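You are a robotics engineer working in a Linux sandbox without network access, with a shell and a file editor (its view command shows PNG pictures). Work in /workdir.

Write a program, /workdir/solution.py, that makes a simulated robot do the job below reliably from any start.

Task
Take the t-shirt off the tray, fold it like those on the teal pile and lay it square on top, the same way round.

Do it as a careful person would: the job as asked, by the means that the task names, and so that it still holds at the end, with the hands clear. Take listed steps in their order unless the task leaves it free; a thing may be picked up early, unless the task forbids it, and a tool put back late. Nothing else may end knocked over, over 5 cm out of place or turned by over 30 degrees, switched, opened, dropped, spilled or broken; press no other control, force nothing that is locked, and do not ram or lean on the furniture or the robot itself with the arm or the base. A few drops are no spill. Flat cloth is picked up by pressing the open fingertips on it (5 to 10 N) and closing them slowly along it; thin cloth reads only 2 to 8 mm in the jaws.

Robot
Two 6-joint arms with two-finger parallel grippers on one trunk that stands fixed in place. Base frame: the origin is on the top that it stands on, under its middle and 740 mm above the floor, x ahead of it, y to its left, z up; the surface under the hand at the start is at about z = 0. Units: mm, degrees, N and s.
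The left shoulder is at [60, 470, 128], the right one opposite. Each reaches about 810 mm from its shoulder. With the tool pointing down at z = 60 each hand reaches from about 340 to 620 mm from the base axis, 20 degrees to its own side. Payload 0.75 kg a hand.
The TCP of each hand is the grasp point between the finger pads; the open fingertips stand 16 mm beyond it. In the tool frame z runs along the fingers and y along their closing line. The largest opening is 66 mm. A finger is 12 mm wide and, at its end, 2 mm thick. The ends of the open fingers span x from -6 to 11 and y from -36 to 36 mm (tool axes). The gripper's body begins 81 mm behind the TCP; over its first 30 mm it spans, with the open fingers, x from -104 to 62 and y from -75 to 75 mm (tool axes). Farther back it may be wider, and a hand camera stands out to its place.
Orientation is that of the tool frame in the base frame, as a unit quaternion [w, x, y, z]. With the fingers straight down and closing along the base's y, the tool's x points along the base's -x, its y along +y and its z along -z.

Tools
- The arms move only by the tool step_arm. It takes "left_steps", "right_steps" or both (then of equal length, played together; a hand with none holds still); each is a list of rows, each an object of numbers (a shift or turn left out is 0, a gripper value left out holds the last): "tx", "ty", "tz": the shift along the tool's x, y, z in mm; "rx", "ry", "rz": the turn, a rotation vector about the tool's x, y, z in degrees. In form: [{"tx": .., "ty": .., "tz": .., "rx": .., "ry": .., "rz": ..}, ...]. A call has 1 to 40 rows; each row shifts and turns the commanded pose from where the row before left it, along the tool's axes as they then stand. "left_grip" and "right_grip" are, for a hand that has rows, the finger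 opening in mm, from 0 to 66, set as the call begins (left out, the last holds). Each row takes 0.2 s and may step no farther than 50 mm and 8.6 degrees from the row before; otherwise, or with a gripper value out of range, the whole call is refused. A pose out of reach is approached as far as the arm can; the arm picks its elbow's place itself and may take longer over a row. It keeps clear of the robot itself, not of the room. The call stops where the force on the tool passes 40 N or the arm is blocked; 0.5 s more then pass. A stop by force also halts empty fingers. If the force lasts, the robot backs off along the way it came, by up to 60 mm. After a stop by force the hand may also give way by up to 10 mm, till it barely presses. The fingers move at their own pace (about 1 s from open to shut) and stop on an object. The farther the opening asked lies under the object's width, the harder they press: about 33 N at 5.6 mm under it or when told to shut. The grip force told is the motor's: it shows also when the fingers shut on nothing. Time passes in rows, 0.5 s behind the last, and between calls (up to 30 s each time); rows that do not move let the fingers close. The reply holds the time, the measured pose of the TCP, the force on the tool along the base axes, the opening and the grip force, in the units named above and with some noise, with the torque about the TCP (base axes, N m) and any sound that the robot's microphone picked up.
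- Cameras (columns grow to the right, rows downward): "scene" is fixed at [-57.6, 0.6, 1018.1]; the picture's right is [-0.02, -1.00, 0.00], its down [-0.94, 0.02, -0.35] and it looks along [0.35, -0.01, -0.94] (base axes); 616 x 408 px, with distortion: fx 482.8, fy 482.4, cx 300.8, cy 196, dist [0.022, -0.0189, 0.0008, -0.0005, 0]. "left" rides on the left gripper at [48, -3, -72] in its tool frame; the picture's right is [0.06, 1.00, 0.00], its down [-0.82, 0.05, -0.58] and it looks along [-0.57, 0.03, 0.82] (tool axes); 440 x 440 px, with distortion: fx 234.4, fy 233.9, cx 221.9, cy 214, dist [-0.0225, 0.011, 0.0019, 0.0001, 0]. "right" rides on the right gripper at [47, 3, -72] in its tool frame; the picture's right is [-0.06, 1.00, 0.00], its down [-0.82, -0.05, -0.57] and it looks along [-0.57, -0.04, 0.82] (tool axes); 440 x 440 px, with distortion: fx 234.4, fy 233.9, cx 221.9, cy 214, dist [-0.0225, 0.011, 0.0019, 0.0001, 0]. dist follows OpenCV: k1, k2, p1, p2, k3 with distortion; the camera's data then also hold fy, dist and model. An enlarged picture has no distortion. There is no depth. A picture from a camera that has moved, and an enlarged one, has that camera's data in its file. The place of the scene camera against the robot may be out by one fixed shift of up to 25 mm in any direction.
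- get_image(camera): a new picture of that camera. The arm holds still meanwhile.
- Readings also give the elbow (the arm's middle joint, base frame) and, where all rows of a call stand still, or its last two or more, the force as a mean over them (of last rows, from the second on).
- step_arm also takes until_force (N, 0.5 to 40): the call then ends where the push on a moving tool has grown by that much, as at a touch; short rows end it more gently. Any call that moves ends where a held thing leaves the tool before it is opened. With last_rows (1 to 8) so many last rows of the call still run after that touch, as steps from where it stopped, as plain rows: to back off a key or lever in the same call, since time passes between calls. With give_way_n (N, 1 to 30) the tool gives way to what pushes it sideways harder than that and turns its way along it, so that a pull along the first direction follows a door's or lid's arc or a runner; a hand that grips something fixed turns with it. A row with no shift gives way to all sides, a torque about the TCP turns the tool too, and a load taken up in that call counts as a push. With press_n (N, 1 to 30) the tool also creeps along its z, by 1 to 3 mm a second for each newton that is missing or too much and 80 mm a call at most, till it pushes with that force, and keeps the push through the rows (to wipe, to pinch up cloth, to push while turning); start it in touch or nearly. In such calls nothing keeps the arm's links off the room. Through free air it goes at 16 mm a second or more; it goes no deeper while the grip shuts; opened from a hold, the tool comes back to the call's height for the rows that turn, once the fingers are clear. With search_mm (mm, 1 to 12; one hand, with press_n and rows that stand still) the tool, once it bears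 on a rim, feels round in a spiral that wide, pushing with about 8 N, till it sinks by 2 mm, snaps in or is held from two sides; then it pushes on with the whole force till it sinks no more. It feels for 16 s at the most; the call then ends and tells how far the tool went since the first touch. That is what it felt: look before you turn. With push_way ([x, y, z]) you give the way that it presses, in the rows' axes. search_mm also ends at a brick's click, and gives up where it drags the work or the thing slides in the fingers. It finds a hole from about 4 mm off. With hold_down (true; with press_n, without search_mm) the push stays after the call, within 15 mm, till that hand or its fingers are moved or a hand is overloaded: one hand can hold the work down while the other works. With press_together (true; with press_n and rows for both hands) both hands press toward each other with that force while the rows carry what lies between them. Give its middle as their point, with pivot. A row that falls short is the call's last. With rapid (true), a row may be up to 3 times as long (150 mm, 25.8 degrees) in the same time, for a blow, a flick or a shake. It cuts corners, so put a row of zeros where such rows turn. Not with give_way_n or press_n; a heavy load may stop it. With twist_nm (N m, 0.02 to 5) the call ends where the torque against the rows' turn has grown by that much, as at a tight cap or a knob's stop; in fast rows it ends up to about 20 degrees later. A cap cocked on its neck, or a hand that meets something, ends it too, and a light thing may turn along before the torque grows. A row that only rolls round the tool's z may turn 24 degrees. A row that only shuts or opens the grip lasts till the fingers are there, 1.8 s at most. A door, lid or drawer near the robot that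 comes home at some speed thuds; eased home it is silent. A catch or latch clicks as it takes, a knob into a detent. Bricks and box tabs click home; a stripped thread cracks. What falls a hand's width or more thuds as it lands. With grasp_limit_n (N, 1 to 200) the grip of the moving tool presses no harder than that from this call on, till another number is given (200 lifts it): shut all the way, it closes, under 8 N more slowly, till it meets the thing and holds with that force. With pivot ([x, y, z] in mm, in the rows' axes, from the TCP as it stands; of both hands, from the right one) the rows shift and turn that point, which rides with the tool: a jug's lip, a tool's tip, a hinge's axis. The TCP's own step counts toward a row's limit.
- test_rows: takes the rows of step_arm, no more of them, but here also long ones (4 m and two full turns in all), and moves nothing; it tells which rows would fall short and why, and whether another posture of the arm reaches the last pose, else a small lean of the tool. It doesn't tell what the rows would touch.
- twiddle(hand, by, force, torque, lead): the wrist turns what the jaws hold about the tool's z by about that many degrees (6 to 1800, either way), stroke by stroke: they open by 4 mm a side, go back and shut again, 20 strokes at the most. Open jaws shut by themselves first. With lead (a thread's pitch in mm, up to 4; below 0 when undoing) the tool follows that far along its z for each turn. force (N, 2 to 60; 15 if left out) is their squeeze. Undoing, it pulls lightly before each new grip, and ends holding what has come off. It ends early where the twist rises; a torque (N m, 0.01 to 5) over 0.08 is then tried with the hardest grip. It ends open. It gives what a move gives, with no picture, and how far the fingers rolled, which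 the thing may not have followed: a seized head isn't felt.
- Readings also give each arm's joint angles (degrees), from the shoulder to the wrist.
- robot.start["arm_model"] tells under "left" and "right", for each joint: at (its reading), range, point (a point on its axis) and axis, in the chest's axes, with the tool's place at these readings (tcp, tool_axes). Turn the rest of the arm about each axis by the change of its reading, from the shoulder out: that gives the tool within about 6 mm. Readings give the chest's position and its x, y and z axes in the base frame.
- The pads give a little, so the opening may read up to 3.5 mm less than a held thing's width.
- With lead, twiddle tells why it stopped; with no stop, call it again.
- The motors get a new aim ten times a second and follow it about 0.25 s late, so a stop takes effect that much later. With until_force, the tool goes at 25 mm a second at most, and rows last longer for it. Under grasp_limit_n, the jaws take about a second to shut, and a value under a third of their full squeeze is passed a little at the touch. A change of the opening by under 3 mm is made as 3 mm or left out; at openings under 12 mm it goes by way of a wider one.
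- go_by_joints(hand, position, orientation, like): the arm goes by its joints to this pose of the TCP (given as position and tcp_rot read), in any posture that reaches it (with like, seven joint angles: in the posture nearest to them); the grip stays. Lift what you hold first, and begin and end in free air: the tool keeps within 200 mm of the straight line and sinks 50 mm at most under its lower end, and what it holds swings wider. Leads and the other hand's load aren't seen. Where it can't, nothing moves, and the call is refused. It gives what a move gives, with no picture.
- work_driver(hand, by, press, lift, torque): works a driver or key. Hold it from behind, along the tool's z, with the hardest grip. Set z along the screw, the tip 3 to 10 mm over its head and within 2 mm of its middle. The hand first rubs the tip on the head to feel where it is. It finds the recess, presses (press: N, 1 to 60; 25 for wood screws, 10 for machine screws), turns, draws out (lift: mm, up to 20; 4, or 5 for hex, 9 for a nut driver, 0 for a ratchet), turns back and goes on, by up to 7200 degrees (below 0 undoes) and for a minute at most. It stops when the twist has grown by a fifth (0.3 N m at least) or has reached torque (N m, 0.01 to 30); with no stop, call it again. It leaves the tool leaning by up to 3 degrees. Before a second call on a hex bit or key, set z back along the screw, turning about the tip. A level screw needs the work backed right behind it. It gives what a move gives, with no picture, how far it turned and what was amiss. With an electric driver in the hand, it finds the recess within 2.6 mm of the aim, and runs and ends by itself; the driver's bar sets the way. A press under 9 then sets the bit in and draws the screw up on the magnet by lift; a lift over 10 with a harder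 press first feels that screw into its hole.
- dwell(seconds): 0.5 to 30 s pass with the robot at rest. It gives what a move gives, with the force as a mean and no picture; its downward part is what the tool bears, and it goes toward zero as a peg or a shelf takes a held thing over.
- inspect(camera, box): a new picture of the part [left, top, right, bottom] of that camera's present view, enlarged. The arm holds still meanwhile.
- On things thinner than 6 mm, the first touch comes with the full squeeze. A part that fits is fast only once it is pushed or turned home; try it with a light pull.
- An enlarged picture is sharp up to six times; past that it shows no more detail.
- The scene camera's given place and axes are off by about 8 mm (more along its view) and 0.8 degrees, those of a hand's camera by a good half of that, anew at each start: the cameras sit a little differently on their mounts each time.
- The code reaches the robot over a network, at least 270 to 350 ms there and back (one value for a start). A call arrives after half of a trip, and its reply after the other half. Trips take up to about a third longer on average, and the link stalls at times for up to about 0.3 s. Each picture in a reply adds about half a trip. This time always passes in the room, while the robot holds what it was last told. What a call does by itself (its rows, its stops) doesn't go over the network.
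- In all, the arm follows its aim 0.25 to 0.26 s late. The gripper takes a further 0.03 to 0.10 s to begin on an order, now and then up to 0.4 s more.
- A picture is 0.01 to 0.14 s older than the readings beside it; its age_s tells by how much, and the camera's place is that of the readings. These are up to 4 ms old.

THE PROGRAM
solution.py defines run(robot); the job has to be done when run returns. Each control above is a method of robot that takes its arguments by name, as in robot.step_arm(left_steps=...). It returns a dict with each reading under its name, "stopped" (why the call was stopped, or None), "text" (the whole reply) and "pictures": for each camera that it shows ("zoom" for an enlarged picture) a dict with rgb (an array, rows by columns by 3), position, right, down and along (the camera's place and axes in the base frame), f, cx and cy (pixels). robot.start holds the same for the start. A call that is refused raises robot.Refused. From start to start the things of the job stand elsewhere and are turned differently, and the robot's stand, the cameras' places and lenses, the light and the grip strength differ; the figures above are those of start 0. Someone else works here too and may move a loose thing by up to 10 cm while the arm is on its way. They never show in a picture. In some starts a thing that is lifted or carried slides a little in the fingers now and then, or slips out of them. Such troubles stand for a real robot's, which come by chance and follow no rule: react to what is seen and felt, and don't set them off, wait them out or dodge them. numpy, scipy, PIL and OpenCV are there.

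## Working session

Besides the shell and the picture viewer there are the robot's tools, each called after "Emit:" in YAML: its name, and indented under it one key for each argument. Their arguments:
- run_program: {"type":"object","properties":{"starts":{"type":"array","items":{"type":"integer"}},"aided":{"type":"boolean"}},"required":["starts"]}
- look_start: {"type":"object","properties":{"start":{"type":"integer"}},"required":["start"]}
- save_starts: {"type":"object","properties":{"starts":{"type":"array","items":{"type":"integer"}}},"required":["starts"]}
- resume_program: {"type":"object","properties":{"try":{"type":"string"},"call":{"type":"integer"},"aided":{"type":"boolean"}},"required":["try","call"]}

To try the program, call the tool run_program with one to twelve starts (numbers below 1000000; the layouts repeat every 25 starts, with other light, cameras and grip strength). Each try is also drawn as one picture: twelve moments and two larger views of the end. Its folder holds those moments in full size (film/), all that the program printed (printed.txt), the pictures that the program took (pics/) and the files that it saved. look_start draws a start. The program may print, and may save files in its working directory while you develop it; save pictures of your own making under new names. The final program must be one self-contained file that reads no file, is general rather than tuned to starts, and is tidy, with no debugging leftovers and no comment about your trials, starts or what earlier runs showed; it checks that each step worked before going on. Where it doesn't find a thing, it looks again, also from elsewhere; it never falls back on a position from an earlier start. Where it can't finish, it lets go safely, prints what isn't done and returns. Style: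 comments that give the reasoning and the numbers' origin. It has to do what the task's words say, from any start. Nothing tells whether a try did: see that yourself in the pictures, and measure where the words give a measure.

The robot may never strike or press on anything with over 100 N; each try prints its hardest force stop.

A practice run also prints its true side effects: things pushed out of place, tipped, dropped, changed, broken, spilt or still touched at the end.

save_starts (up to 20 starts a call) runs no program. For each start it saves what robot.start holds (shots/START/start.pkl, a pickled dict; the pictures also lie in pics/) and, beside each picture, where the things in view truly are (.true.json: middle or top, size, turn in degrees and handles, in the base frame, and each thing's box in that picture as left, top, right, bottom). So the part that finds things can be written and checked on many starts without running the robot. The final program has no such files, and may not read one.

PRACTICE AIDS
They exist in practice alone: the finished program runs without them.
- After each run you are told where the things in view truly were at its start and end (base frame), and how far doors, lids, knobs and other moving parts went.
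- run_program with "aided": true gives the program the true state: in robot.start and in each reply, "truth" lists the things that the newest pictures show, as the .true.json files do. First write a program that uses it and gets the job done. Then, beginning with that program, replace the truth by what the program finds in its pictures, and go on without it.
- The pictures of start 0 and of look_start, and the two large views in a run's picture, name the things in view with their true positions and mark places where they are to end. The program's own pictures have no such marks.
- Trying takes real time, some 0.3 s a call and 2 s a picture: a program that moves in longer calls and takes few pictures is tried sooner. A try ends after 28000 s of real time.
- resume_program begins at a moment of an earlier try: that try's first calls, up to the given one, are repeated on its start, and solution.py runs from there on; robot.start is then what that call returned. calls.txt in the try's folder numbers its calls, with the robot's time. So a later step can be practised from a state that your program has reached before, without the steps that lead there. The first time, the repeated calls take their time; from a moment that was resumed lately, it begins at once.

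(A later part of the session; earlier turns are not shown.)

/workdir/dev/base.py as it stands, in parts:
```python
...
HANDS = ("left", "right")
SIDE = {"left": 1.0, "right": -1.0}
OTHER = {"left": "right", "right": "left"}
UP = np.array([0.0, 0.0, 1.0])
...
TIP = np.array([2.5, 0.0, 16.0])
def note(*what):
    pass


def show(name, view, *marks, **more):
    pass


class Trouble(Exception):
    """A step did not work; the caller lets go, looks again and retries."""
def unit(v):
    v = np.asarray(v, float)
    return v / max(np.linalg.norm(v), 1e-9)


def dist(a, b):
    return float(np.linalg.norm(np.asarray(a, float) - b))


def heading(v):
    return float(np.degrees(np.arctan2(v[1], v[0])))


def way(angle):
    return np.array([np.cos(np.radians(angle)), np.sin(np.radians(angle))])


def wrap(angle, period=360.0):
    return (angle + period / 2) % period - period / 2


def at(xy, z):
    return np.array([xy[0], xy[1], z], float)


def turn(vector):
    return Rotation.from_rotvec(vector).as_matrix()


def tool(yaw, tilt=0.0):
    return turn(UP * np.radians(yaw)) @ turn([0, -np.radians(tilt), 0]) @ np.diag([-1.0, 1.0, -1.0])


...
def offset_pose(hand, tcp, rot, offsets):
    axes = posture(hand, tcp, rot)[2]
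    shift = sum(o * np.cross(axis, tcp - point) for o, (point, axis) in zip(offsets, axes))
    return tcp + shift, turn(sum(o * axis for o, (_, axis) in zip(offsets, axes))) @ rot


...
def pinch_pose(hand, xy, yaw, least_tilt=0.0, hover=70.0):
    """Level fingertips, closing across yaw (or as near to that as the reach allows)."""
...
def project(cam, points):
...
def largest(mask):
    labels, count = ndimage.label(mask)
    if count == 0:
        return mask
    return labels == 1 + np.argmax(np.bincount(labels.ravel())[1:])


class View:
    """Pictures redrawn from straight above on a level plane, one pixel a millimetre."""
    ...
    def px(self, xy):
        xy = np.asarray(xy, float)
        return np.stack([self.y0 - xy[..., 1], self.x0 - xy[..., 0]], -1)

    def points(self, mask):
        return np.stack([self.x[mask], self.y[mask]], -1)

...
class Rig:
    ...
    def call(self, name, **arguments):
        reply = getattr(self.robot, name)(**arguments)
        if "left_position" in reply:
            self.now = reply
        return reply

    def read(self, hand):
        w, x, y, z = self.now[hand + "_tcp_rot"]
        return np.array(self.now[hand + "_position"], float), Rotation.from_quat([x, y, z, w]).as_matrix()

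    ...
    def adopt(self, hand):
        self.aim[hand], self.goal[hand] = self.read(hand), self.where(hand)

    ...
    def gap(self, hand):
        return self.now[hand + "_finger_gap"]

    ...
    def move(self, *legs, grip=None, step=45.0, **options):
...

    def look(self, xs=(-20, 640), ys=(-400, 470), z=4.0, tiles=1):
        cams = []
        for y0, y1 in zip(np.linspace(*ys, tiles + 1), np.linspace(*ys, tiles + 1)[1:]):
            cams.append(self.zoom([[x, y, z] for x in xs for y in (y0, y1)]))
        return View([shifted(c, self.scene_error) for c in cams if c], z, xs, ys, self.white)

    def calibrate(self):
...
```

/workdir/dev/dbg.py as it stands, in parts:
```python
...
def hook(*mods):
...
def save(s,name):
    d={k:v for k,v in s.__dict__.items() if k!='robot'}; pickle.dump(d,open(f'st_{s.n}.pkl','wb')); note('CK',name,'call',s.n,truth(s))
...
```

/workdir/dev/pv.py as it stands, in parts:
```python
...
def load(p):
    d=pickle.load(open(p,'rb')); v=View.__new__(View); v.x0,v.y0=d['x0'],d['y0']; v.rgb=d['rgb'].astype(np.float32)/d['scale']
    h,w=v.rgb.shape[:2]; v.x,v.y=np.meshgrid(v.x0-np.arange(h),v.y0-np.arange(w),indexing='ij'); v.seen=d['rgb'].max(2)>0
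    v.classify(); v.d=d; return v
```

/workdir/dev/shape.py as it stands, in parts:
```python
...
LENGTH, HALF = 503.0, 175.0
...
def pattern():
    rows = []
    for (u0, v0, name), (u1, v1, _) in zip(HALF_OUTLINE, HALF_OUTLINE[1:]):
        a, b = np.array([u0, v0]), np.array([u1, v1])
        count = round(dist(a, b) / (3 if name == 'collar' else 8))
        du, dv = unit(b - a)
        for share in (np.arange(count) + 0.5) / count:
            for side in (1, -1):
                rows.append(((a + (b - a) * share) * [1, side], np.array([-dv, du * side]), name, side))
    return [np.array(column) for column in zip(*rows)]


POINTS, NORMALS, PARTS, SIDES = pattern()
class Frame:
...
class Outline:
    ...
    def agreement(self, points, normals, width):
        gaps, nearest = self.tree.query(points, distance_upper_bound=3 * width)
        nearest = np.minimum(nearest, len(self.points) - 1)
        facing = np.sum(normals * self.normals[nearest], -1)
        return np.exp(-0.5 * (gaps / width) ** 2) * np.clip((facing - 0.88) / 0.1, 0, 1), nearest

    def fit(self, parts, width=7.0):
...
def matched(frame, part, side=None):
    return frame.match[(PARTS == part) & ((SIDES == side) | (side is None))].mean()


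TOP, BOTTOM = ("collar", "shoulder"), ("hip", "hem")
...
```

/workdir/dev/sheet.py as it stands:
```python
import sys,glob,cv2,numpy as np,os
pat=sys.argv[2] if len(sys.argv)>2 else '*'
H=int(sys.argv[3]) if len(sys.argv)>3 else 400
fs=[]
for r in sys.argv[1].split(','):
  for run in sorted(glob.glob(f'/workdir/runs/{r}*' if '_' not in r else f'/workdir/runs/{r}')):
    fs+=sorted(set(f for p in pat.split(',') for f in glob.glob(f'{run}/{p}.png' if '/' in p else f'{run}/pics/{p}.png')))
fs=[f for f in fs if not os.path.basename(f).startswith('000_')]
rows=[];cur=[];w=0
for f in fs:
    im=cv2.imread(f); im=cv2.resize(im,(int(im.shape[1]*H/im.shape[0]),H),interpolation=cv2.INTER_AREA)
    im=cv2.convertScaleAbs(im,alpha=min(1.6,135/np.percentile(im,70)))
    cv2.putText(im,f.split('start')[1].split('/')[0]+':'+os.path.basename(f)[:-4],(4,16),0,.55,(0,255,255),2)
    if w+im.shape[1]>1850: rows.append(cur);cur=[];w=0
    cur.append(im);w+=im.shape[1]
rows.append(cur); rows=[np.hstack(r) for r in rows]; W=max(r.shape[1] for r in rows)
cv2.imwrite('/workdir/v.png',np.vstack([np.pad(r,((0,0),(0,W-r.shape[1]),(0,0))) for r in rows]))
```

```bash
cd /workdir && python3 - <<'E'
s=open('dev/shape.py').read()
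s=s.replace("round(dist(a, b) / (3 if name == 'collar' else 8))","round(dist(a, b) / 8)")
s=s.replace("np.clip((facing - 0.88) / 0.1, 0, 1)","np.clip((facing - 0.8) / 0.15, 0, 1)")
open('dev/shape.py','w').write(s)
s=open('dev/base.py').read()
s=s.replace('''def tool(yaw, tilt=0.0):
    return turn(UP * np.radians(yaw)) @ turn([0, -np.radians(tilt), 0]) @ np.diag([-1.0, 1.0, -1.0])
''','''def tool(yaw, tilt=0.0, forward=0.0):
    rot = turn(UP * np.radians(yaw)) @ turn([0, -np.radians(tilt), 0]) @ np.diag([-1.0, 1.0, -1.0])
    return turn([0, -np.radians(forward), 0]) @ rot
''')
s=s.replace('''    def look(self, xs''','''    def hand_picture(self, hand):
        cam = self.call("get_image", camera=hand)["pictures"][hand]
        tcp, rot = self.read(hand)
        clear = int(project(cam, tcp + rot @ TIP)[1]) - 14
        true_tcp, true_rot = offset_pose(hand, tcp, rot, self.offsets[hand])
        fix = true_rot @ rot.T
        return dict(cam, rgb=cam["rgb"][:clear], position=true_tcp + fix @ (cam["position"] - tcp),
                    **{k: fix @ cam[k] for k in ("right", "down", "along")})

    def look(self, xs''')
open('dev/base.py','w').write(s)
E
cat > dev/job.py <<'E'
from shape import *

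PARK = {h: ([300.0, SIDE[h] * 540, 240.0], tool(0)) for h in HANDS}
MIDDLE = -20.0
PILE_LENGTH, PILE_WIDTH, PILE_TOP = 244.0, 215.0, 41.0


def pair(x, y, z, half, tilt=25.0, forward=0.0, **more):
    return {h: ([x, y + SIDE[h] * half, z], tool(-SIDE[h] * 90, tilt, forward)) for h in HANDS} | more


def rectangle(view, mask):
    box = view.xy(cv2.boxPoints(cv2.minAreaRect(view.px(view.outline(mask)).astype(np.float32))))
    a, b = sorted((box[1] - box[0], box[2] - box[1]), key=lambda edge: abs(edge[1]))
    frame = Frame(box.mean(0), wrap(heading(a), 180))
    frame.size, frame.box = np.linalg.norm([a, b], axis=1), box
    return frame


def solid(mask):
    return ndimage.binary_fill_holes(largest(ndimage.binary_closing(ndimage.binary_opening(mask, np.ones((3, 3))), np.ones((5, 5)))))


class Job(Rig):
    pile = None

    def park(self, hands=HANDS, **k):
        self.move({h: (at(self.tip(h), max(self.tip(h)[2], 110)), None) for h in hands}, {h: PARK[h] for h in hands}, **k)

    def cloth(self, view):
        free = view.y < 455
        if self and self.pile:
            uv = np.abs(self.pile.uv(np.stack([view.x, view.y], -1)))
            free = (uv[..., 0] > PILE_LENGTH / 2 + 40) | (uv[..., 1] > PILE_WIDTH / 2 + 15)
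        return solid(view.teal & free)

    def printed(self, view, mask):
        inner = ndimage.binary_erosion(mask, iterations=8)
        return inner & (view.soft[..., 0] > 0.8 * view.soft[..., 1]) & (view.soft[..., 0] > 1.8 * np.median(view.soft[mask][:, 0]))

    def close_on_cloth(self, hands, opening, force=5):
        self.move({"rows": 6}, grip={h: opening for h in hands}, press_n=force)
        self.move({"rows": 6}, grip={h: 0 for h in hands}, press_n=force)
        for h in hands:
            self.adopt(h)
        self.check(hands)

    def check(self, hands=HANDS):
        if any(self.gap(h) < 0.8 for h in hands):
            raise Trouble("no cloth in the fingers")

    def pinch(self, spots, opening=44, floor=0.0, tilt=0.0, hover=70.0):
        rots = {h: pinch_pose(h, xy, yaw, tilt) for h, (xy, yaw) in spots.items()}
        if any(r is None for r in rots.values()):
            raise Trouble("out of reach")
        self.move({h: (at(self.tip(h), max(self.tip(h)[2], hover)), None) for h in spots},
                  {h: (at(spots[h][0], hover), rots[h]) for h in spots},
                  {h: (at(spots[h][0], floor + 15) - 6 * rots[h][:, 2] * [1, 1, 0], rots[h]) for h in spots} | {"step": 20},
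                  grip={h: opening for h in spots})
        self.close_on_cloth(spots, opening)

    def release(self, hands=HANDS, opening=40):
        self.move({"rows": 2}, grip={h: opening for h in hands})

    def find_tray(self):
        view = self.look((40, 560), (-450, 90), z=20)
        r, g, b = np.moveaxis(view.soft, 2, 0)
        wood = np.median(view.soft[(r > 1.25 * b) & view.seen], 0)
        grey = (b / r > 1.22 * wood[2] / wood[0]) & (b > 0.9 * wood[2]) & view.seen
        mask = largest(ndimage.binary_opening(ndimage.binary_fill_holes(grey | view.teal) & (view.x < 515), np.ones((9, 9))))
        tray = rectangle(view, mask)
        show("tray", view, lines=[tray.box])
        note("tray", tray.origin, tray.angle, tray.size)
        return tray

    def slide_tray(self, start, *stops):
        def rim(frame, z):
            return at(frame.xy(0, 3 - start.size[1] / 2), z), tool(frame.angle)
        self.move({"right": rim(start, 90)}, {"right": rim(start, 9), "step": 25}, grip={"right": 40})
        self.move(grip={"right": 0})
        self.move(*[{"right": rim(s, 11)} for s in stops], step=30)
        self.move(grip={"right": 30})
        self.move({"right": rim(stops[-1], 120)})

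    def off_tray(self):
        view = self.look()
        centre = view.points(self.cloth(view)).mean(0)
        show("heap", view, centre)
        self.pinch({"right": (centre - [15, 0], 50)}, opening=60, floor=25, hover=120)
        rot = self.goal["right"][1]
        self.move({"right": (at(centre, 420), rot)}, {"right": ([420, 90, 380], None)}, {"right": ([420, 90, 300], None)},
                  {"right": ([150, 160, 60], None)})
        self.move(grip={"right": 50})
        self.park(["right"])

    def far_end(self, view, mask, direction):
        pts = view.points(mask)
        along = pts @ direction
        end = pts[along > along.max() - 4].mean(0)
        near = pts[np.linalg.norm(pts - end, axis=1) < 45]
        inward = unit(near.mean(0) - end)
        return end + 16 * inward, heading(inward)

    def shake_out(self, view, mask):
        self.pinch({"left": self.far_end(view, mask, unit([270, -70]))})
        rot, length = tool(-50), 535
        self.move({"left": (at(self.tip("left"), 150), None)}, {"left": ([320, 130, length + 25], rot)}, {"rows": 2},
                  {"left": ([320, 100, length - 20], rot)}, {"left": ([320, 200, length - 130], rot)}, {"left": ([320, 400, length - 330], rot)})
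        self.check(["left"])
        view = self.look()
        mask = self.cloth(view)
        spot = self.far_end(view, mask, np.array([0, -1]))
        show("line", view, spot[0])
        self.pinch({"right": spot})

        def spread(x, z, half=243):
            return {h: ([x, SIDE[h] * half, z], tool(-SIDE[h] * 65)) for h in HANDS}

        self.move({"right": (at(self.tip("right"), 120), None)}, spread(420, 390, 238), {"rows": 2}, spread(420, 340), spread(170, 100), spread(150, 30))
        self.check()
        view = self.look()
        mask = self.cloth(view)
        hem = Outline(view, mask).fit(BOTTOM, 8)
        note("diag", matched(hem, "hem"), matched(hem, "hip", 1), matched(hem, "hip", -1), hem.angle)
        if matched(hem, "hem") > 0.55 and max(matched(hem, "hip", s) for s in (1, -1)) > 0.7:
            show("diag", view, lines=[hem.xy(POINTS[SIDES == 1])])
        else:
            spot = self.far_end(view, mask & (view.x > 270), way(42))
            show("diag", view, spot[0])
            self.release(["left"], 50)
            self.pinch({"left": spot})
            self.move({h: (at(self.tip(h), 100), None) for h in HANDS}, spread(400, 430), {"rows": 2}, spread(480, 400), spread(480, 330),
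                      spread(170, 60), spread(130, 14))
        self.release()
        self.park()

    def take_hem(self, hem):
        corners = sorted((hem.xy(LENGTH - 22, s * (HALF - 20)) for s in (1, -1)), key=lambda p: -p[1])
        self.pinch({h: (p, hem.angle + 90) for h, p in zip(HANDS, corners)}, opening=40, tilt=15)
        self.move({h: (at(self.tip(h), 100), None) for h in HANDS})

    def turn_round(self):
        half = HALF - 18

        def lengthwise(y, z):
            return {"left": ([310 + half, y, z], tool(-20)), "right": ([310 - half, y, z], tool(60))}

        self.move(pair(330, 0, 300, half), pair(330, 0, 450, half),
                  {"left": ([310 + half * 0.707, half * 0.707, 450], tool(-55)), "right": ([310 - half * 0.707, -half * 0.707, 450], tool(75))},
                  lengthwise(-40, 400), lengthwise(-60, 230), lengthwise(60, 60), lengthwise(90, 14))
        self.check()
        self.release()
        self.park()
        view = self.look()
        show("turn", view)
        pts = view.points(self.cloth(view))
        spots = {}
        for h, x in zip(HANDS, (310 - half, 310 + half)):
            edge = pts[np.abs(pts[:, 0] - x) < 8, 1]
            spots[h] = np.array([x, edge.max() - 22]), 0
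        self.pinch(spots, opening=40)
        self.move({h: (at(self.tip(h), 120), None) for h in HANDS},
                  {"left": ([310 - half * 0.707, 40 + half * 0.707, 250], tool(-75)), "right": ([310 + half * 0.707, 40 - half * 0.707, 250], tool(55))})

    def lay_out(self):
        half = HALF - 17
        self.move(pair(350, MIDDLE, 300, half), pair(380, MIDDLE, 520, half), {"rows": 2})
        self.check()
        self.move(pair(530, MIDDLE, 490, half), pair(550, MIDDLE, 400, half), pair(480, MIDDLE, 230, half), pair(330, MIDDLE, 80, half, forward=15),
                  pair(120, MIDDLE, 35, half, forward=30), pair(92, MIDDLE, 18, half, forward=30))
        self.check()
        self.release()
        self.move(pair(55, MIDDLE, 20, half, forward=30, step=20))
        self.park()

    def flatten(self):
        for _ in range(6):
            try:
                view = self.look(tiles=2)
                mask = self.cloth(view)
                outline = Outline(view, mask)
                whole, hem = outline.fit(TOP + ("waist", "hip"), 8), outline.fit(BOTTOM, 8)
                face_up = self.printed(view, mask).sum() > 500
                hips = [matched(hem, "hip", s) for s in (1, -1)]
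                note("flatten", mask.sum(), "whole", whole.score, whole.origin, whole.angle, "hem", matched(hem, "hem"), hips, hem.angle, "print", self.printed(view, mask).sum())
                show("state", view, lines=[f.xy(POINTS[SIDES == s]) for f in (whole if whole.score > 0.6 else hem,) for s in (1, -1)])
                if whole.score > 0.7 and not face_up and abs(wrap(whole.angle - 180)) < 12:
                    return view, mask, whole
                if whole.score > 0.6 or matched(hem, "hem") > 0.55 and max(hips) > 0.7:
                    if whole.score > 0.6 and abs(wrap(hem.angle - whole.angle)) > 20:
                        hem = whole
                    self.take_hem(hem)
                    if whole.score > 0.6 and face_up == (abs(wrap(whole.angle)) > 90):
                        self.turn_round()
                    self.lay_out()
                else:
                    self.shake_out(view, mask)
            except Trouble as trouble:
                note("TROUBLE", trouble)
                self.release()
                self.park()
        raise Trouble("the shirt would not lie flat")

    def fold_side(self, own, view, mask, shirt):
        s, cross = SIDE[own], OTHER[own]
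        uv = shirt.uv(view.points(mask)) * [1, -s]
        sleeve = uv[(uv[:, 0] > 70) & (uv[:, 0] < 170)]
        tip = sleeve[sleeve[:, 1] > sleeve[:, 1].max() - 14].mean(0) - [0, 9]
        end = uv[(uv[:, 1] > 120) & (uv[:, 1] < 150), 0].max()
        edge = uv[np.abs(uv[:, 0] - (end - 32)) < 10, 1].max()
        held = {own: tip, cross: np.array([end - 30, edge - 11])}
        line = {own: 103.0, cross: 88.0}
        pull = {own: -4, cross: 6}
        note("side", own, held)
        self.pinch({own: (shirt.xy(held[own] * [1, -s]), shirt.angle + 90), cross: (shirt.xy(held[cross] * [1, -s]), s * 120)}, opening=34, tilt=30)
        legs = []
        for share in np.linspace(0, 1, 7)[1:]:
            leg = {}
            for h, (u, v) in held.items():
                radius = v - line[h]
                xy = shirt.xy(u + pull[h], -s * (line[h] + radius * np.cos(np.pi * share)))
                z = 12 + 10 * share + 0.75 * radius * np.sin(np.pi * share)
                leg[h] = at(xy, z), tool(-s * 90, 30 * (1 - share)) if h == own else tool(s * (120 + 30 * share), 35)
            legs.append(leg)
        self.move(*legs, step=30)
        self.check()
        self.release(opening=30)
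        self.park()

    def survey_pile(self, z=PILE_TOP):
        cams = []
        for x, tilt in ((190, 8), (250, 30)):
            self.move({"left": ([x, 570, 300], tool(15, tilt))}, {"rows": 2}, grip={"left": 66})
            cams.append(self.hand_picture("left"))
        view = View(cams, z, (60, 620), (330, 850), self.white)
        pile = rectangle(view, solid(view.teal))
        show("survey", view, lines=[pile.box])
        note("pile", pile.origin, pile.angle, pile.size)
        return pile

    def push_pile(self, pile, goal):
        s = np.sign(goal[1] - pile.origin[1])
        rot = tool(pile.angle + s * 90, 22)
        start, behind = pile.xy(0, -s * (PILE_WIDTH / 2 + 35)), goal + pile.xy(0, -s * (PILE_WIDTH / 2 + 2)) - pile.origin
        touch = pile.xy(0, -s * (PILE_WIDTH / 2 + 2))
        self.move({"left": (at(start, 170), rot)}, {"left": (at(start, 17), rot), "step": 25}, {"left": (at(touch, 17), rot), "step": 15},
                  {"left": (at(behind, 17), rot), "step": 18}, {"left": (at(behind - [0, s * 30], 22), rot)}, {"left": (at(behind - [0, s * 35], 170), rot)},
                  grip={"left": 66})
        self.pile = Frame(goal, pile.angle)

    def locate_pile(self):
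        x, y = self.pile.origin
        view = self.look((x - 190, x + 190), (y - 120, y + 170), z=PILE_TOP - 4)
        found = rectangle(view, solid(view.teal))
        self.pile = Frame(found.xy((found.size - [PILE_LENGTH, PILE_WIDTH]) / 2), found.angle)
        show("pile", view, self.pile.origin, lines=[found.box])
        note("pile here", self.pile.origin, self.pile.angle, found.size)

    def halve(self, view, mask, shirt):
        half = 57
        uv = shirt.uv(view.points(mask))
        spots = {}
        for h in HANDS:
            v = -SIDE[h] * half
            spots[h] = shirt.xy(uv[np.abs(uv[:, 1] - v) < 8, 0].max() - 22, v), 90
        self.pinch(spots, opening=40, tilt=36)
        y = shirt.xy(LENGTH, 0)[1]
        self.move(pair(90, y, 60, half, 36), pair(105, y, 230, half, 36), step=35)
        self.check()
        view = self.look()
        top = Outline(view, self.cloth(view)).fit(("collar",), 5)
        pts = view.points(self.cloth(view))
        far = pts[:, 0].max()
        across = pts[(pts[:, 0] > far - 90) & (pts[:, 0] < far - 45), 1]
        x, y = far - 46, (across.max() + across.min()) / 2
        show("drag", view, [far, y], top.origin)
        self.move(pair(x - 200, y, 210, half, 36), pair(x - 110, y, 150, half, 36), pair(x - 30, y, 70, half, 36), pair(x, y, 30, half + 4, 36), step=35)
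        self.check()
        self.release(opening=54)
        self.close_on_cloth(HANDS, 54, 7)
        self.move(pair(x - 10, y, 80, half, 36), pair(x - 60, y, 200, half, 36), pair(x - 40, y, 270, half, 36), step=30)
        self.check()

    def place(self):
        half = 57
        x, y = self.pile.origin

        def over(dx, dz, forward=0.0, **more):
            return {h: (at(self.pile.xy(dx, SIDE[h] * half), PILE_TOP + dz), tool(-SIDE[h] * 90, 36, forward)) for h in HANDS} | more

        self.move(over(110, 235), over(135, 185), over(50, 120, 15), over(-35, 60, 30), over(-66, 28, 35), step=25)
        self.check()
        self.release()
        self.move(over(-110, 34, 35), over(-125, 100, 20), step=20)
        self.park()
E
cat > solution.py <<'E'
import sys; sys.path.insert(0,'/workdir/dev')
import base,job,dbg
from job import *
dbg.hook(base,job)
def run(robot):
    j=Job(robot); j.calibrate(); j.park(grip={h:50 for h in HANDS})
    j.home=j.pile=j.survey_pile(); j.park(['left'])
    j.off_tray()
    j.tray=j.find_tray()
    j.slide_tray(j.tray,Frame([365,j.tray.origin[1]-40],0),Frame([365,-475],0)); j.park(['right']); dbg.save(j,'tray')
    view,mask,shirt=j.flatten(); j.shirt=shirt; dbg.save(j,'flat')
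    for h in HANDS:
        j.fold_side(h,view,mask,shirt); view=j.look(); mask=j.cloth(view); dbg.show('side',view)
    dbg.save(j,'sides')
    j.push_pile(j.pile,np.array([310,232.])); j.park(['left']); j.locate_pile(); dbg.note([t for t in j.truth if 'folded' in t['name']]); dbg.save(j,'pile')
    j.halve(view,mask,shirt); dbg.save(j,'half'); j.place()
    dbg.show('placed',j.look((100,540),(30,470),z=65)); dbg.save(j,'placed')
    j.push_pile(j.pile,j.home.origin); j.survey_pile(65); j.park(['left']); dbg.save(j,'back')
E
```

```text
(no output)
```

Emit:
run_program:
  starts: [0,1,3,7,9,13,15,18]
  aided: true

```text
start 0: the program ran to its end; ended at 304 s after 110 calls; force stops 0; side effects: none; picture: runs/021_start0/film.png
truly, at the start (base frame, mm): teal t-shirt middle [270.0, -184.0, 32.0], its own corners (two of the hem, then the upper outer ends) [[349.0, -265.0, 6.0], [291.0, -127.0, 5.0], [286.0, -146.0, 24.0], [277.0, -273.0, 5.0]], the middle of its top edge [213.0, -143.0, 9.0], 21% lying open; folded teal t-shirt middle [321.0, 583.0, 31.0], turned 91.0 degrees; folded teal t-shirt middle [313.0, 578.0, 10.0], turned 89.0 degrees; laundry tray middle [268.0, -184.0, 11.0], turned 71.0 degrees
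truly, at the end (base frame, mm): teal t-shirt middle [325.0, 552.0, 62.0], its own corners (two of the hem, then the upper outer ends) [[254.0, 557.0, 78.0], [224.0, 582.0, 55.0], [317.0, 559.0, 76.0], [299.0, 565.0, 61.0]], the middle of its top edge [246.0, 555.0, 83.0], 23% lying open; folded teal t-shirt middle [313.0, 554.0, 31.0], turned 85.0 degrees; folded teal t-shirt middle [306.0, 560.0, 10.0], turned 86.0 degrees; laundry tray middle [352.0, -463.0, 11.0], turned 88.0 degrees

start 1: the program ran to its end; ended at 307 s after 110 calls; force stops 0; side effects: none; picture: runs/021_start1/film.png
truly, at the start (base frame, mm): teal t-shirt middle [311.0, -200.0, 32.0], its own corners (two of the hem, then the upper outer ends) [[416.0, -242.0, 6.0], [308.0, -139.0, 5.0], [311.0, -158.0, 24.0], [353.0, -278.0, 5.0]], the middle of its top edge [242.0, -184.0, 9.0], 21% lying open; folded teal t-shirt middle [321.0, 583.0, 31.0], turned 91.0 degrees; folded teal t-shirt middle [313.0, 578.0, 10.0], turned 89.0 degrees; laundry tray middle [309.0, -200.0, 11.0], turned 95.0 degrees
truly, at the end (base frame, mm): teal t-shirt middle [335.0, 603.0, 61.0], its own corners (two of the hem, then the upper outer ends) [[250.0, 574.0, 55.0], [271.0, 587.0, 79.0], [324.0, 574.0, 71.0], [298.0, 590.0, 57.0]], the middle of its top edge [250.0, 607.0, 89.0], 21% lying open; folded teal t-shirt middle [333.0, 577.0, 31.0], turned 83.0 degrees; folded teal t-shirt middle [324.0, 581.0, 10.0], turned 85.0 degrees; laundry tray middle [372.0, -473.0, 11.0], turned 83.0 degrees

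start 3: the program crashed; ended at 228 s after 85 calls; force stops 1, the hardest at 40 N; side effects: club pile was pushed out of place; picture: runs/021_start3/film.png
truly, at the start (base frame, mm): teal t-shirt middle [271.0, -178.0, 32.0], its own corners (two of the hem, then the upper outer ends) [[347.0, -262.0, 6.0], [294.0, -122.0, 5.0], [288.0, -141.0, 24.0], [274.0, -267.0, 5.0]], the middle of its top edge [215.0, -134.0, 9.0], 21% lying open; folded teal t-shirt middle [321.0, 583.0, 31.0], turned 91.0 degrees; folded teal t-shirt middle [313.0, 578.0, 10.0], turned 89.0 degrees; laundry tray middle [268.0, -178.0, 11.0], turned 69.0 degrees
truly, at the end (base frame, mm): teal t-shirt middle [313.0, -20.0, 9.0], its own corners (two of the hem, then the upper outer ends) [[76.0, -32.0, 27.0], [83.0, 10.0, 15.0], [433.0, -30.0, 11.0], [433.0, -5.0, 40.0]], the middle of its top edge [527.0, -19.0, 0.0], 48% lying open; folded teal t-shirt middle [312.0, 313.0, 10.0], turned 91.0 degrees; folded teal t-shirt middle [323.0, 303.0, 31.0], turned 94.0 degrees; laundry tray middle [358.0, -472.0, 11.0], turned 89.0 degrees
Traceback (most recent call last):
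  File "solution.py", line 15, in run
    j.push_pile(j.pile,np.array([310,232.])); j.park(['left']); j.locate_pile(); dbg.note([t for t in j.truth if 'folded' in t['name']]); dbg.save(j,'pile')
    ~~~~~~~~~~~^^^^^^^^^^^^^^^^^^^^^^^^^^^^^
  File "/workdir/dev/job.py", line 246, in push_pile
    self.move({"left": (at(start, 170), rot)}, {"left": (at(start, 17), rot), "step": 25}, {"left": (at(touch, 17), rot), "step": 15},
    ~~~~~~~~~^^^^^^^^^^^^^^^^^^^^^^^^^^^^^^^^^^^^^^^^^^^^^^^^^^^^^^^^^^^^^^^^^^^^^^^^^^^^^^^^^^^^^^^^^^^^^^^^^^^^^^^^^^^^^^^^^^^^^^^^^
  File "/workdir/dev/base.py", line 278, in move
    raise Trouble(reply["stopped"] or "an arm fell short of its way")
base.Trouble: stopped in row 40 (left hand): the force on the tool passed its limit at 40 N (the readings are from after the stop); the commanded pose is now the measured one

start 7: the program crashed; ended at 235 s after 92 calls; force stops 0; side effects: none; picture: runs/021_start7/film.png
truly, at the start (base frame, mm): teal t-shirt middle [265.0, -204.0, 32.0], its own corners (two of the hem, then the upper outer ends) [[339.0, -289.0, 6.0], [290.0, -148.0, 5.0], [284.0, -167.0, 24.0], [266.0, -293.0, 5.0]], the middle of its top edge [211.0, -158.0, 9.0], 21% lying open; folded teal t-shirt middle [321.0, 583.0, 31.0], turned 91.0 degrees; folded teal t-shirt middle [313.0, 578.0, 10.0], turned 89.0 degrees; laundry tray middle [263.0, -203.0, 11.0], turned 67.0 degrees
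truly, at the end (base frame, mm): teal t-shirt middle [261.0, -9.0, 6.0], its own corners (two of the hem, then the upper outer ends) [[171.0, 291.0, 10.0], [440.0, 149.0, 13.0], [355.0, -225.0, 5.0], [401.0, -8.0, 7.0]], the middle of its top edge [201.0, -209.0, 7.0], 58% lying open; folded teal t-shirt middle [321.0, 583.0, 31.0], turned 91.0 degrees; folded teal t-shirt middle [313.0, 578.0, 10.0], turned 89.0 degrees; laundry tray middle [361.0, -471.0, 11.0], turned 90.0 degrees
Traceback (most recent call last):
  File "solution.py", line 11, in run
    view,mask,shirt=j.flatten(); j.shirt=shirt; dbg.save(j,'flat')
                    ~~~~~~~~~^^
  File "/workdir/dev/job.py", line 202, in flatten
    raise Trouble("the shirt would not lie flat")
base.Trouble: the shirt would not lie flat

start 9: the program crashed; ended at 278 s after 96 calls; force stops 1, the hardest at 40 N; side effects: club pile was pushed out of place; picture: runs/021_start9/film.png
truly, at the start (base frame, mm): teal t-shirt middle [264.0, -205.0, 32.0], its own corners (two of the hem, then the upper outer ends) [[371.0, -240.0, 6.0], [257.0, -145.0, 5.0], [261.0, -164.0, 24.0], [310.0, -281.0, 5.0]], the middle of its top edge [194.0, -194.0, 9.0], 21% lying open; folded teal t-shirt middle [321.0, 583.0, 31.0], turned 91.0 degrees; folded teal t-shirt middle [313.0, 578.0, 10.0], turned 89.0 degrees; laundry tray middle [262.0, -206.0, 11.0], turned 98.0 degrees
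truly, at the end (base frame, mm): teal t-shirt middle [302.0, 11.0, 12.0], its own corners (two of the hem, then the upper outer ends) [[59.0, -36.0, 26.0], [95.0, 31.0, 7.0], [413.0, 30.0, 23.0], [433.0, 54.0, 24.0]], the middle of its top edge [512.0, 47.0, 2.0], 36% lying open; folded teal t-shirt middle [305.0, 302.0, 10.0], turned 89.0 degrees; folded teal t-shirt middle [313.0, 292.0, 31.0], turned 91.0 degrees; laundry tray middle [362.0, -471.0, 11.0], turned 89.0 degrees
Traceback (most recent call last):
  File "solution.py", line 15, in run
    j.push_pile(j.pile,np.array([310,232.])); j.park(['left']); j.locate_pile(); dbg.note([t for t in j.truth if 'folded' in t['name']]); dbg.save(j,'pile')
    ~~~~~~~~~~~^^^^^^^^^^^^^^^^^^^^^^^^^^^^^
  File "/workdir/dev/job.py", line 246, in push_pile
    self.move({"left": (at(start, 170), rot)}, {"left": (at(start, 17), rot), "step": 25}, {"left": (at(touch, 17), rot), "step": 15},
    ~~~~~~~~~^^^^^^^^^^^^^^^^^^^^^^^^^^^^^^^^^^^^^^^^^^^^^^^^^^^^^^^^^^^^^^^^^^^^^^^^^^^^^^^^^^^^^^^^^^^^^^^^^^^^^^^^^^^^^^^^^^^^^^^^^
  File "/workdir/dev/base.py", line 278, in move
    raise Trouble(reply["stopped"] or "an arm fell short of its way")
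base.Trouble: stopped in row 40 (left hand): the force on the tool passed its limit at 40 N (the readings are from after the stop); the commanded pose is now the measured one

start 13: the program crashed; ended at 149 s after 77 calls; force stops 1, the hardest at 40 N; side effects: none; picture: runs/021_start13/film.png
truly, at the start (base frame, mm): teal t-shirt middle [297.0, -231.0, 32.0], its own corners (two of the hem, then the upper outer ends) [[406.0, -260.0, 6.0], [286.0, -172.0, 5.0], [291.0, -190.0, 24.0], [348.0, -304.0, 5.0]], the middle of its top edge [226.0, -225.0, 9.0], 21% lying open; folded teal t-shirt middle [321.0, 583.0, 31.0], turned 91.0 degrees; folded teal t-shirt middle [313.0, 578.0, 10.0], turned 89.0 degrees; laundry tray middle [295.0, -232.0, 11.0], turned 102.0 degrees
truly, at the end (base frame, mm): teal t-shirt middle [347.0, -157.0, 24.0], its own corners (two of the hem, then the upper outer ends) [[379.0, -91.0, 2.0], [323.0, -62.0, 1.0], [366.0, -316.0, 8.0], [345.0, -336.0, 15.0]], the middle of its top edge [430.0, -170.0, 2.0], 25% lying open; folded teal t-shirt middle [321.0, 583.0, 31.0], turned 91.0 degrees; folded teal t-shirt middle [313.0, 578.0, 10.0], turned 89.0 degrees; laundry tray middle [361.0, -468.0, 11.0], turned 88.0 degrees
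Traceback (most recent call last):
  File "solution.py", line 11, in run
    view,mask,shirt=j.flatten(); j.shirt=shirt; dbg.save(j,'flat')
                    ~~~~~~~~~^^
  File "/workdir/dev/job.py", line 202, in flatten
    raise Trouble("the shirt would not lie flat")
base.Trouble: the shirt would not lie flat

start 15: the program crashed; ended at 248 s after 91 calls; force stops 0; side effects: club pile was pushed out of place; club shirt is still touched; picture: runs/021_start15/film.png
truly, at the start (base frame, mm): teal t-shirt middle [272.0, -146.0, 32.0], its own corners (two of the hem, then the upper outer ends) [[367.0, -206.0, 6.0], [280.0, -86.0, 5.0], [279.0, -105.0, 24.0], [298.0, -231.0, 5.0]], the middle of its top edge [207.0, -118.0, 9.0], 21% lying open; folded teal t-shirt middle [321.0, 583.0, 31.0], turned 91.0 degrees; folded teal t-shirt middle [313.0, 578.0, 10.0], turned 89.0 degrees; laundry tray middle [270.0, -146.0, 11.0], turned 84.0 degrees
truly, at the end (base frame, mm): teal t-shirt middle [301.0, -20.0, 10.0], its own corners (two of the hem, then the upper outer ends) [[75.0, -13.0, 12.0], [67.0, 11.0, 11.0], [429.0, -43.0, 9.0], [430.0, -23.0, 41.0]], the middle of its top edge [518.0, -18.0, 2.0], 44% lying open; folded teal t-shirt middle [317.0, 241.0, 31.0], turned 94.0 degrees; folded teal t-shirt middle [306.0, 246.0, 10.0], turned 93.0 degrees
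Traceback (most recent call last):
  File "solution.py", line 16, in run
    j.halve(view,mask,shirt); dbg.save(j,'half'); j.place()
    ~~~~~~~^^^^^^^^^^^^^^^^^
  File "/workdir/dev/job.py", line 266, in halve
    self.pinch(spots, opening=40, tilt=36)
    ~~~~~~~~~~^^^^^^^^^^^^^^^^^^^^^^^^^^^^
  File "/workdir/dev/job.py", line 60, in pinch
    self.close_on_cloth(spots, opening)
    ~~~~~~~~~~~~~~~~~~~^^^^^^^^^^^^^^^^
  File "/workdir/dev/job.py", line 46, in close_on_cloth
    self.check(hands)
    ~~~~~~~~~~^^^^^^^
  File "/workdir/dev/job.py", line 50, in check
    raise Trouble("no cloth in the fingers")
base.Trouble: no cloth in the fingers

start 18: the program crashed; ended at 260 s after 91 calls; force stops 0; side effects: club pile was pushed out of place; club shirt is still touched; picture: runs/021_start18/film.png
truly, at the start (base frame, mm): teal t-shirt middle [297.0, -144.0, 32.0], its own corners (two of the hem, then the upper outer ends) [[401.0, -189.0, 6.0], [295.0, -84.0, 5.0], [297.0, -103.0, 24.0], [337.0, -224.0, 5.0]], the middle of its top edge [228.0, -128.0, 9.0], 21% lying open; folded teal t-shirt middle [321.0, 583.0, 31.0], turned 91.0 degrees; folded teal t-shirt middle [313.0, 578.0, 10.0], turned 89.0 degrees; laundry tray middle [295.0, -145.0, 11.0], turned 93.0 degrees
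truly, at the end (base frame, mm): teal t-shirt middle [302.0, -22.0, 10.0], its own corners (two of the hem, then the upper outer ends) [[64.0, -37.0, 31.0], [102.0, -15.0, 20.0], [425.0, -42.0, 13.0], [429.0, -10.0, 33.0]], the middle of its top edge [517.0, -33.0, 2.0], 42% lying open; folded teal t-shirt middle [315.0, 244.0, 31.0], turned 93.0 degrees; folded teal t-shirt middle [305.0, 253.0, 10.0], turned 90.0 degrees; laundry tray middle [353.0, -474.0, 11.0], turned 93.0 degrees
Traceback (most recent call last):
  File "solution.py", line 16, in run
    j.halve(view,mask,shirt); dbg.save(j,'half'); j.place()
    ~~~~~~~^^^^^^^^^^^^^^^^^
  File "/workdir/dev/job.py", line 266, in halve
    self.pinch(spots, opening=40, tilt=36)
    ~~~~~~~~~~^^^^^^^^^^^^^^^^^^^^^^^^^^^^
  File "/workdir/dev/job.py", line 60, in pinch
    self.close_on_cloth(spots, opening)
    ~~~~~~~~~~~~~~~~~~~^^^^^^^^^^^^^^^^
  File "/workdir/dev/job.py", line 46, in close_on_cloth
    self.check(hands)
    ~~~~~~~~~~^^^^^^^
  File "/workdir/dev/job.py", line 50, in check
    raise Trouble("no cloth in the fingers")
base.Trouble: no cloth in the fingers
```

```bash
cd /workdir; grep -h "flatten\|TROUBLE\|diag" runs/021_start{0,7,13,9}/log.txt | cut -c1-190 | sed 's/np.float64//g; s/\(\.[0-9][0-9]\)[0-9]*/\1/g'; python3 dev/sheet.py 021 'dbg/*state' 225
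```

```text
[40 72s 265r] flatten 44946 whole 0.20 [137.9  70.1] 48.96 hem 0.40 [(0.0), (0.70)] -61.71 print 0
[50 108s 481r] diag 0.95 0.35 0.0 -175.98
[59 133s 673r] flatten 122738 whole 0.52 [-28.5  -3.2] -2.21 hem 0.98 [(0.99), (0.99)] -3.10
[70 162s 793r] flatten 171617 whole 0.75 [556.5  35.4] -173.40 hem 0.94 [(0.92), (0.90)] -173.48
[40 69s 215r] flatten 43366 whole 0.23 [-25.5  91.5] -8.92 hem 0.64 [(0.27), (0.0)] 79.85 print 365
[50 112s 480r] diag 0.97 0.29 0.30 176.75
[59 140s 681r] flatten 98171 whole 0.33 [ 354.  -255.3] 96.10 hem 0.84 [(0.0), (0.97)] 69.55 print 0
[62 152s 720r] TROUBLE no cloth in the fingers
[66 159s 738r] flatten 99264 whole 0.35 [ 337.7 -244.6] 92.42 hem 0.78 [(0.0), (0.98)] 65.46 print 0
[69 174s 796r] TROUBLE no cloth in the fingers
[73 180s 814r] flatten 99906 whole 0.34 [ 344.2 -243.8] 93.33 hem 0.80 [(0.0), (0.96)] 66.54 print 0
[76 195s 859r] TROUBLE no cloth in the fingers
[80 201s 876r] flatten 99698 whole 0.36 [ 343.8 -240.6] 92.12 hem 0.79 [(0.0), (0.99)] 65.54 print 0
[83 212s 904r] TROUBLE no cloth in the fingers
[87 218s 920r] flatten 99753 whole 0.35 [ 346.3 -239.6] 92.25 hem 0.80 [(0.0), (0.98)] 65.28 print 0
[90 229s 951r] TROUBLE no cloth in the fingers
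[40 66s 226r] flatten 49376 whole 0.29 [162.5  64. ] 55.75 hem 0.67 [(0.02), (0.38)] 93.74
[50 109s 495r] diag 0.96 0.05 0.24 -176.49
[55 125s 668r] TROUBLE stopped in row 14 (left hand): the force on the tool passed its limit at 40 N (the readings are from after the stop); the commanded pose is now the measured one
[59 131s 698r] flatten 44555 whole 0.26 [283.6 -13.9] -13.18 hem 0.69 [(0.00), (0.30)] -173.22
[59 131s 698r] TROUBLE out of reach
[63 134s 701r] flatten 44540 whole 0.26 [283.6 -13.6] -13.20 hem 0.69 [(0.00), (0.29)] -173.26
[63 134s 701r] TROUBLE out of reach
[67 138s 705r] flatten 44570 whole 0.26 [283.6 -13.7] -13.18 hem 0.71 [(0.24), (0.0)] -172.34 print 14
[67 138s 705r] TROUBLE out of reach
[71 142s 708r] flatten 44564 whole 0.26 [283.6 -13.8] -13.18 hem 0.69 [(0.00), (0.29)] -173.20
[71 142s 708r] TROUBLE out of reach
[75 145s 711r] flatten 44549 whole 0.26 [283.6 -13.7] -13.18 hem 0.69 [(0.00), (0.30)] -173.22
[75 145s 711r] TROUBLE out of reach
[40 69s 235r] flatten 44360 whole 0.27 [146.2  75.6] 59.35 hem 0.68 [(0.13), (0.10)] 84.46
[50 112s 527r] diag 0.98 0.20 0.24 -178.73
[59 143s 728r] flatten 131730 whole 0.57 [ 300.5 -301.7] 91.17 hem 0.93 [(0.81), (0.84)] 0.90
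[70 176s 854r] flatten 165815 whole 0.67 [544.3 -41. ] 177.51 hem 0.92 [(0.49), (0.67)] 179.16
[81 210s 987r] flatten 172304 whole 0.71 [549.4  40.8] -172.69 hem 0.89 [(0.74), (0.64)] -177.60
```

View /workdir/v.png

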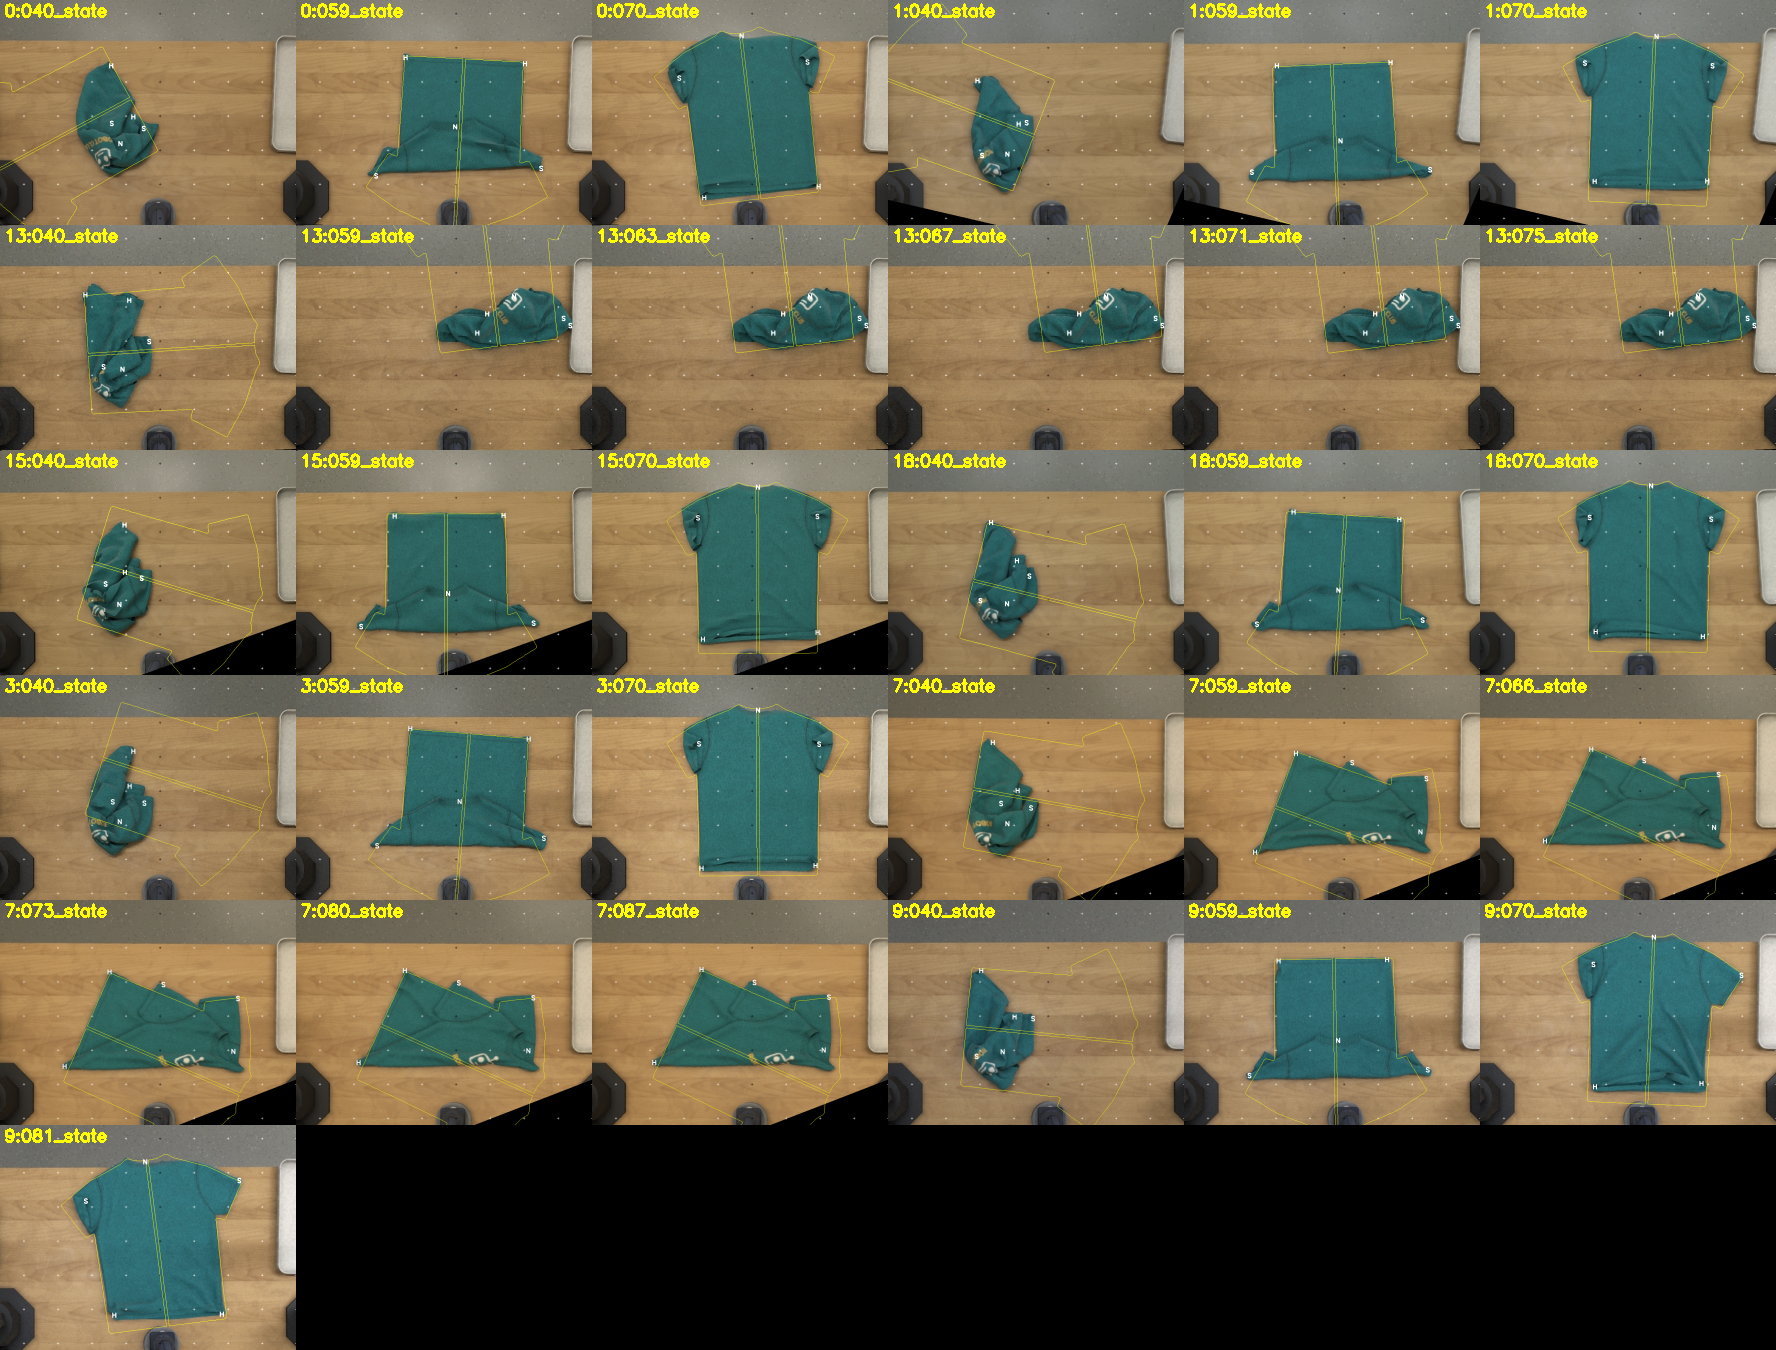

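```bash
cd /workdir && cat > dev/crop.py <<'E'
import sys,glob,cv2,numpy as np,os,pickle
# crop.py runs patterns height x0 x1 y0 y1
H=int(sys.argv[3]); x0,x1,y0,y1=map(int,sys.argv[4:8]); ims=[]
for r in sys.argv[1].split(','):
  for run in sorted(glob.glob(f'/workdir/runs/{r}*' if '_' not in r else f'/workdir/runs/{r}')):
    for f in sorted(set(f for p in sys.argv[2].split(',') for f in glob.glob(f'{run}/dbg/{p}.png'))):
        d=pickle.load(open(f[:-3]+'pkl','rb')); im=cv2.imread(f)
        im=cv2.warpAffine(im,np.float32([[1,0,y1-d['y0']],[0,1,x1-d['x0']]]),(y1-y0,x1-x0))
        im=cv2.resize(im,(int(im.shape[1]*H/im.shape[0]),H),interpolation=cv2.INTER_AREA); im=cv2.convertScaleAbs(im,alpha=1.45)
        cv2.putText(im,f.split('start')[1].split('/')[0]+':'+os.path.basename(f)[:-4],(2,14),0,.5,(0,0,255),2); ims.append(im)
n=max(1,min(len(ims),1850//ims[0].shape[1])); ims+=[ims[0]*0]*(-len(ims)%n)
cv2.imwrite('/workdir/v.png',np.vstack([np.hstack(ims[i:i+n]) for i in range(0,len(ims),n)]))
E
python3 dev/crop.py 021 '*side' 420 20 580 -210 190; cp v.png v1.png; python3 dev/sheet.py 021_start0,021_start1 'dbg/*survey,dbg/*pile,dbg/*drag,dbg/*placed' 300
```

```text
(no output)
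```

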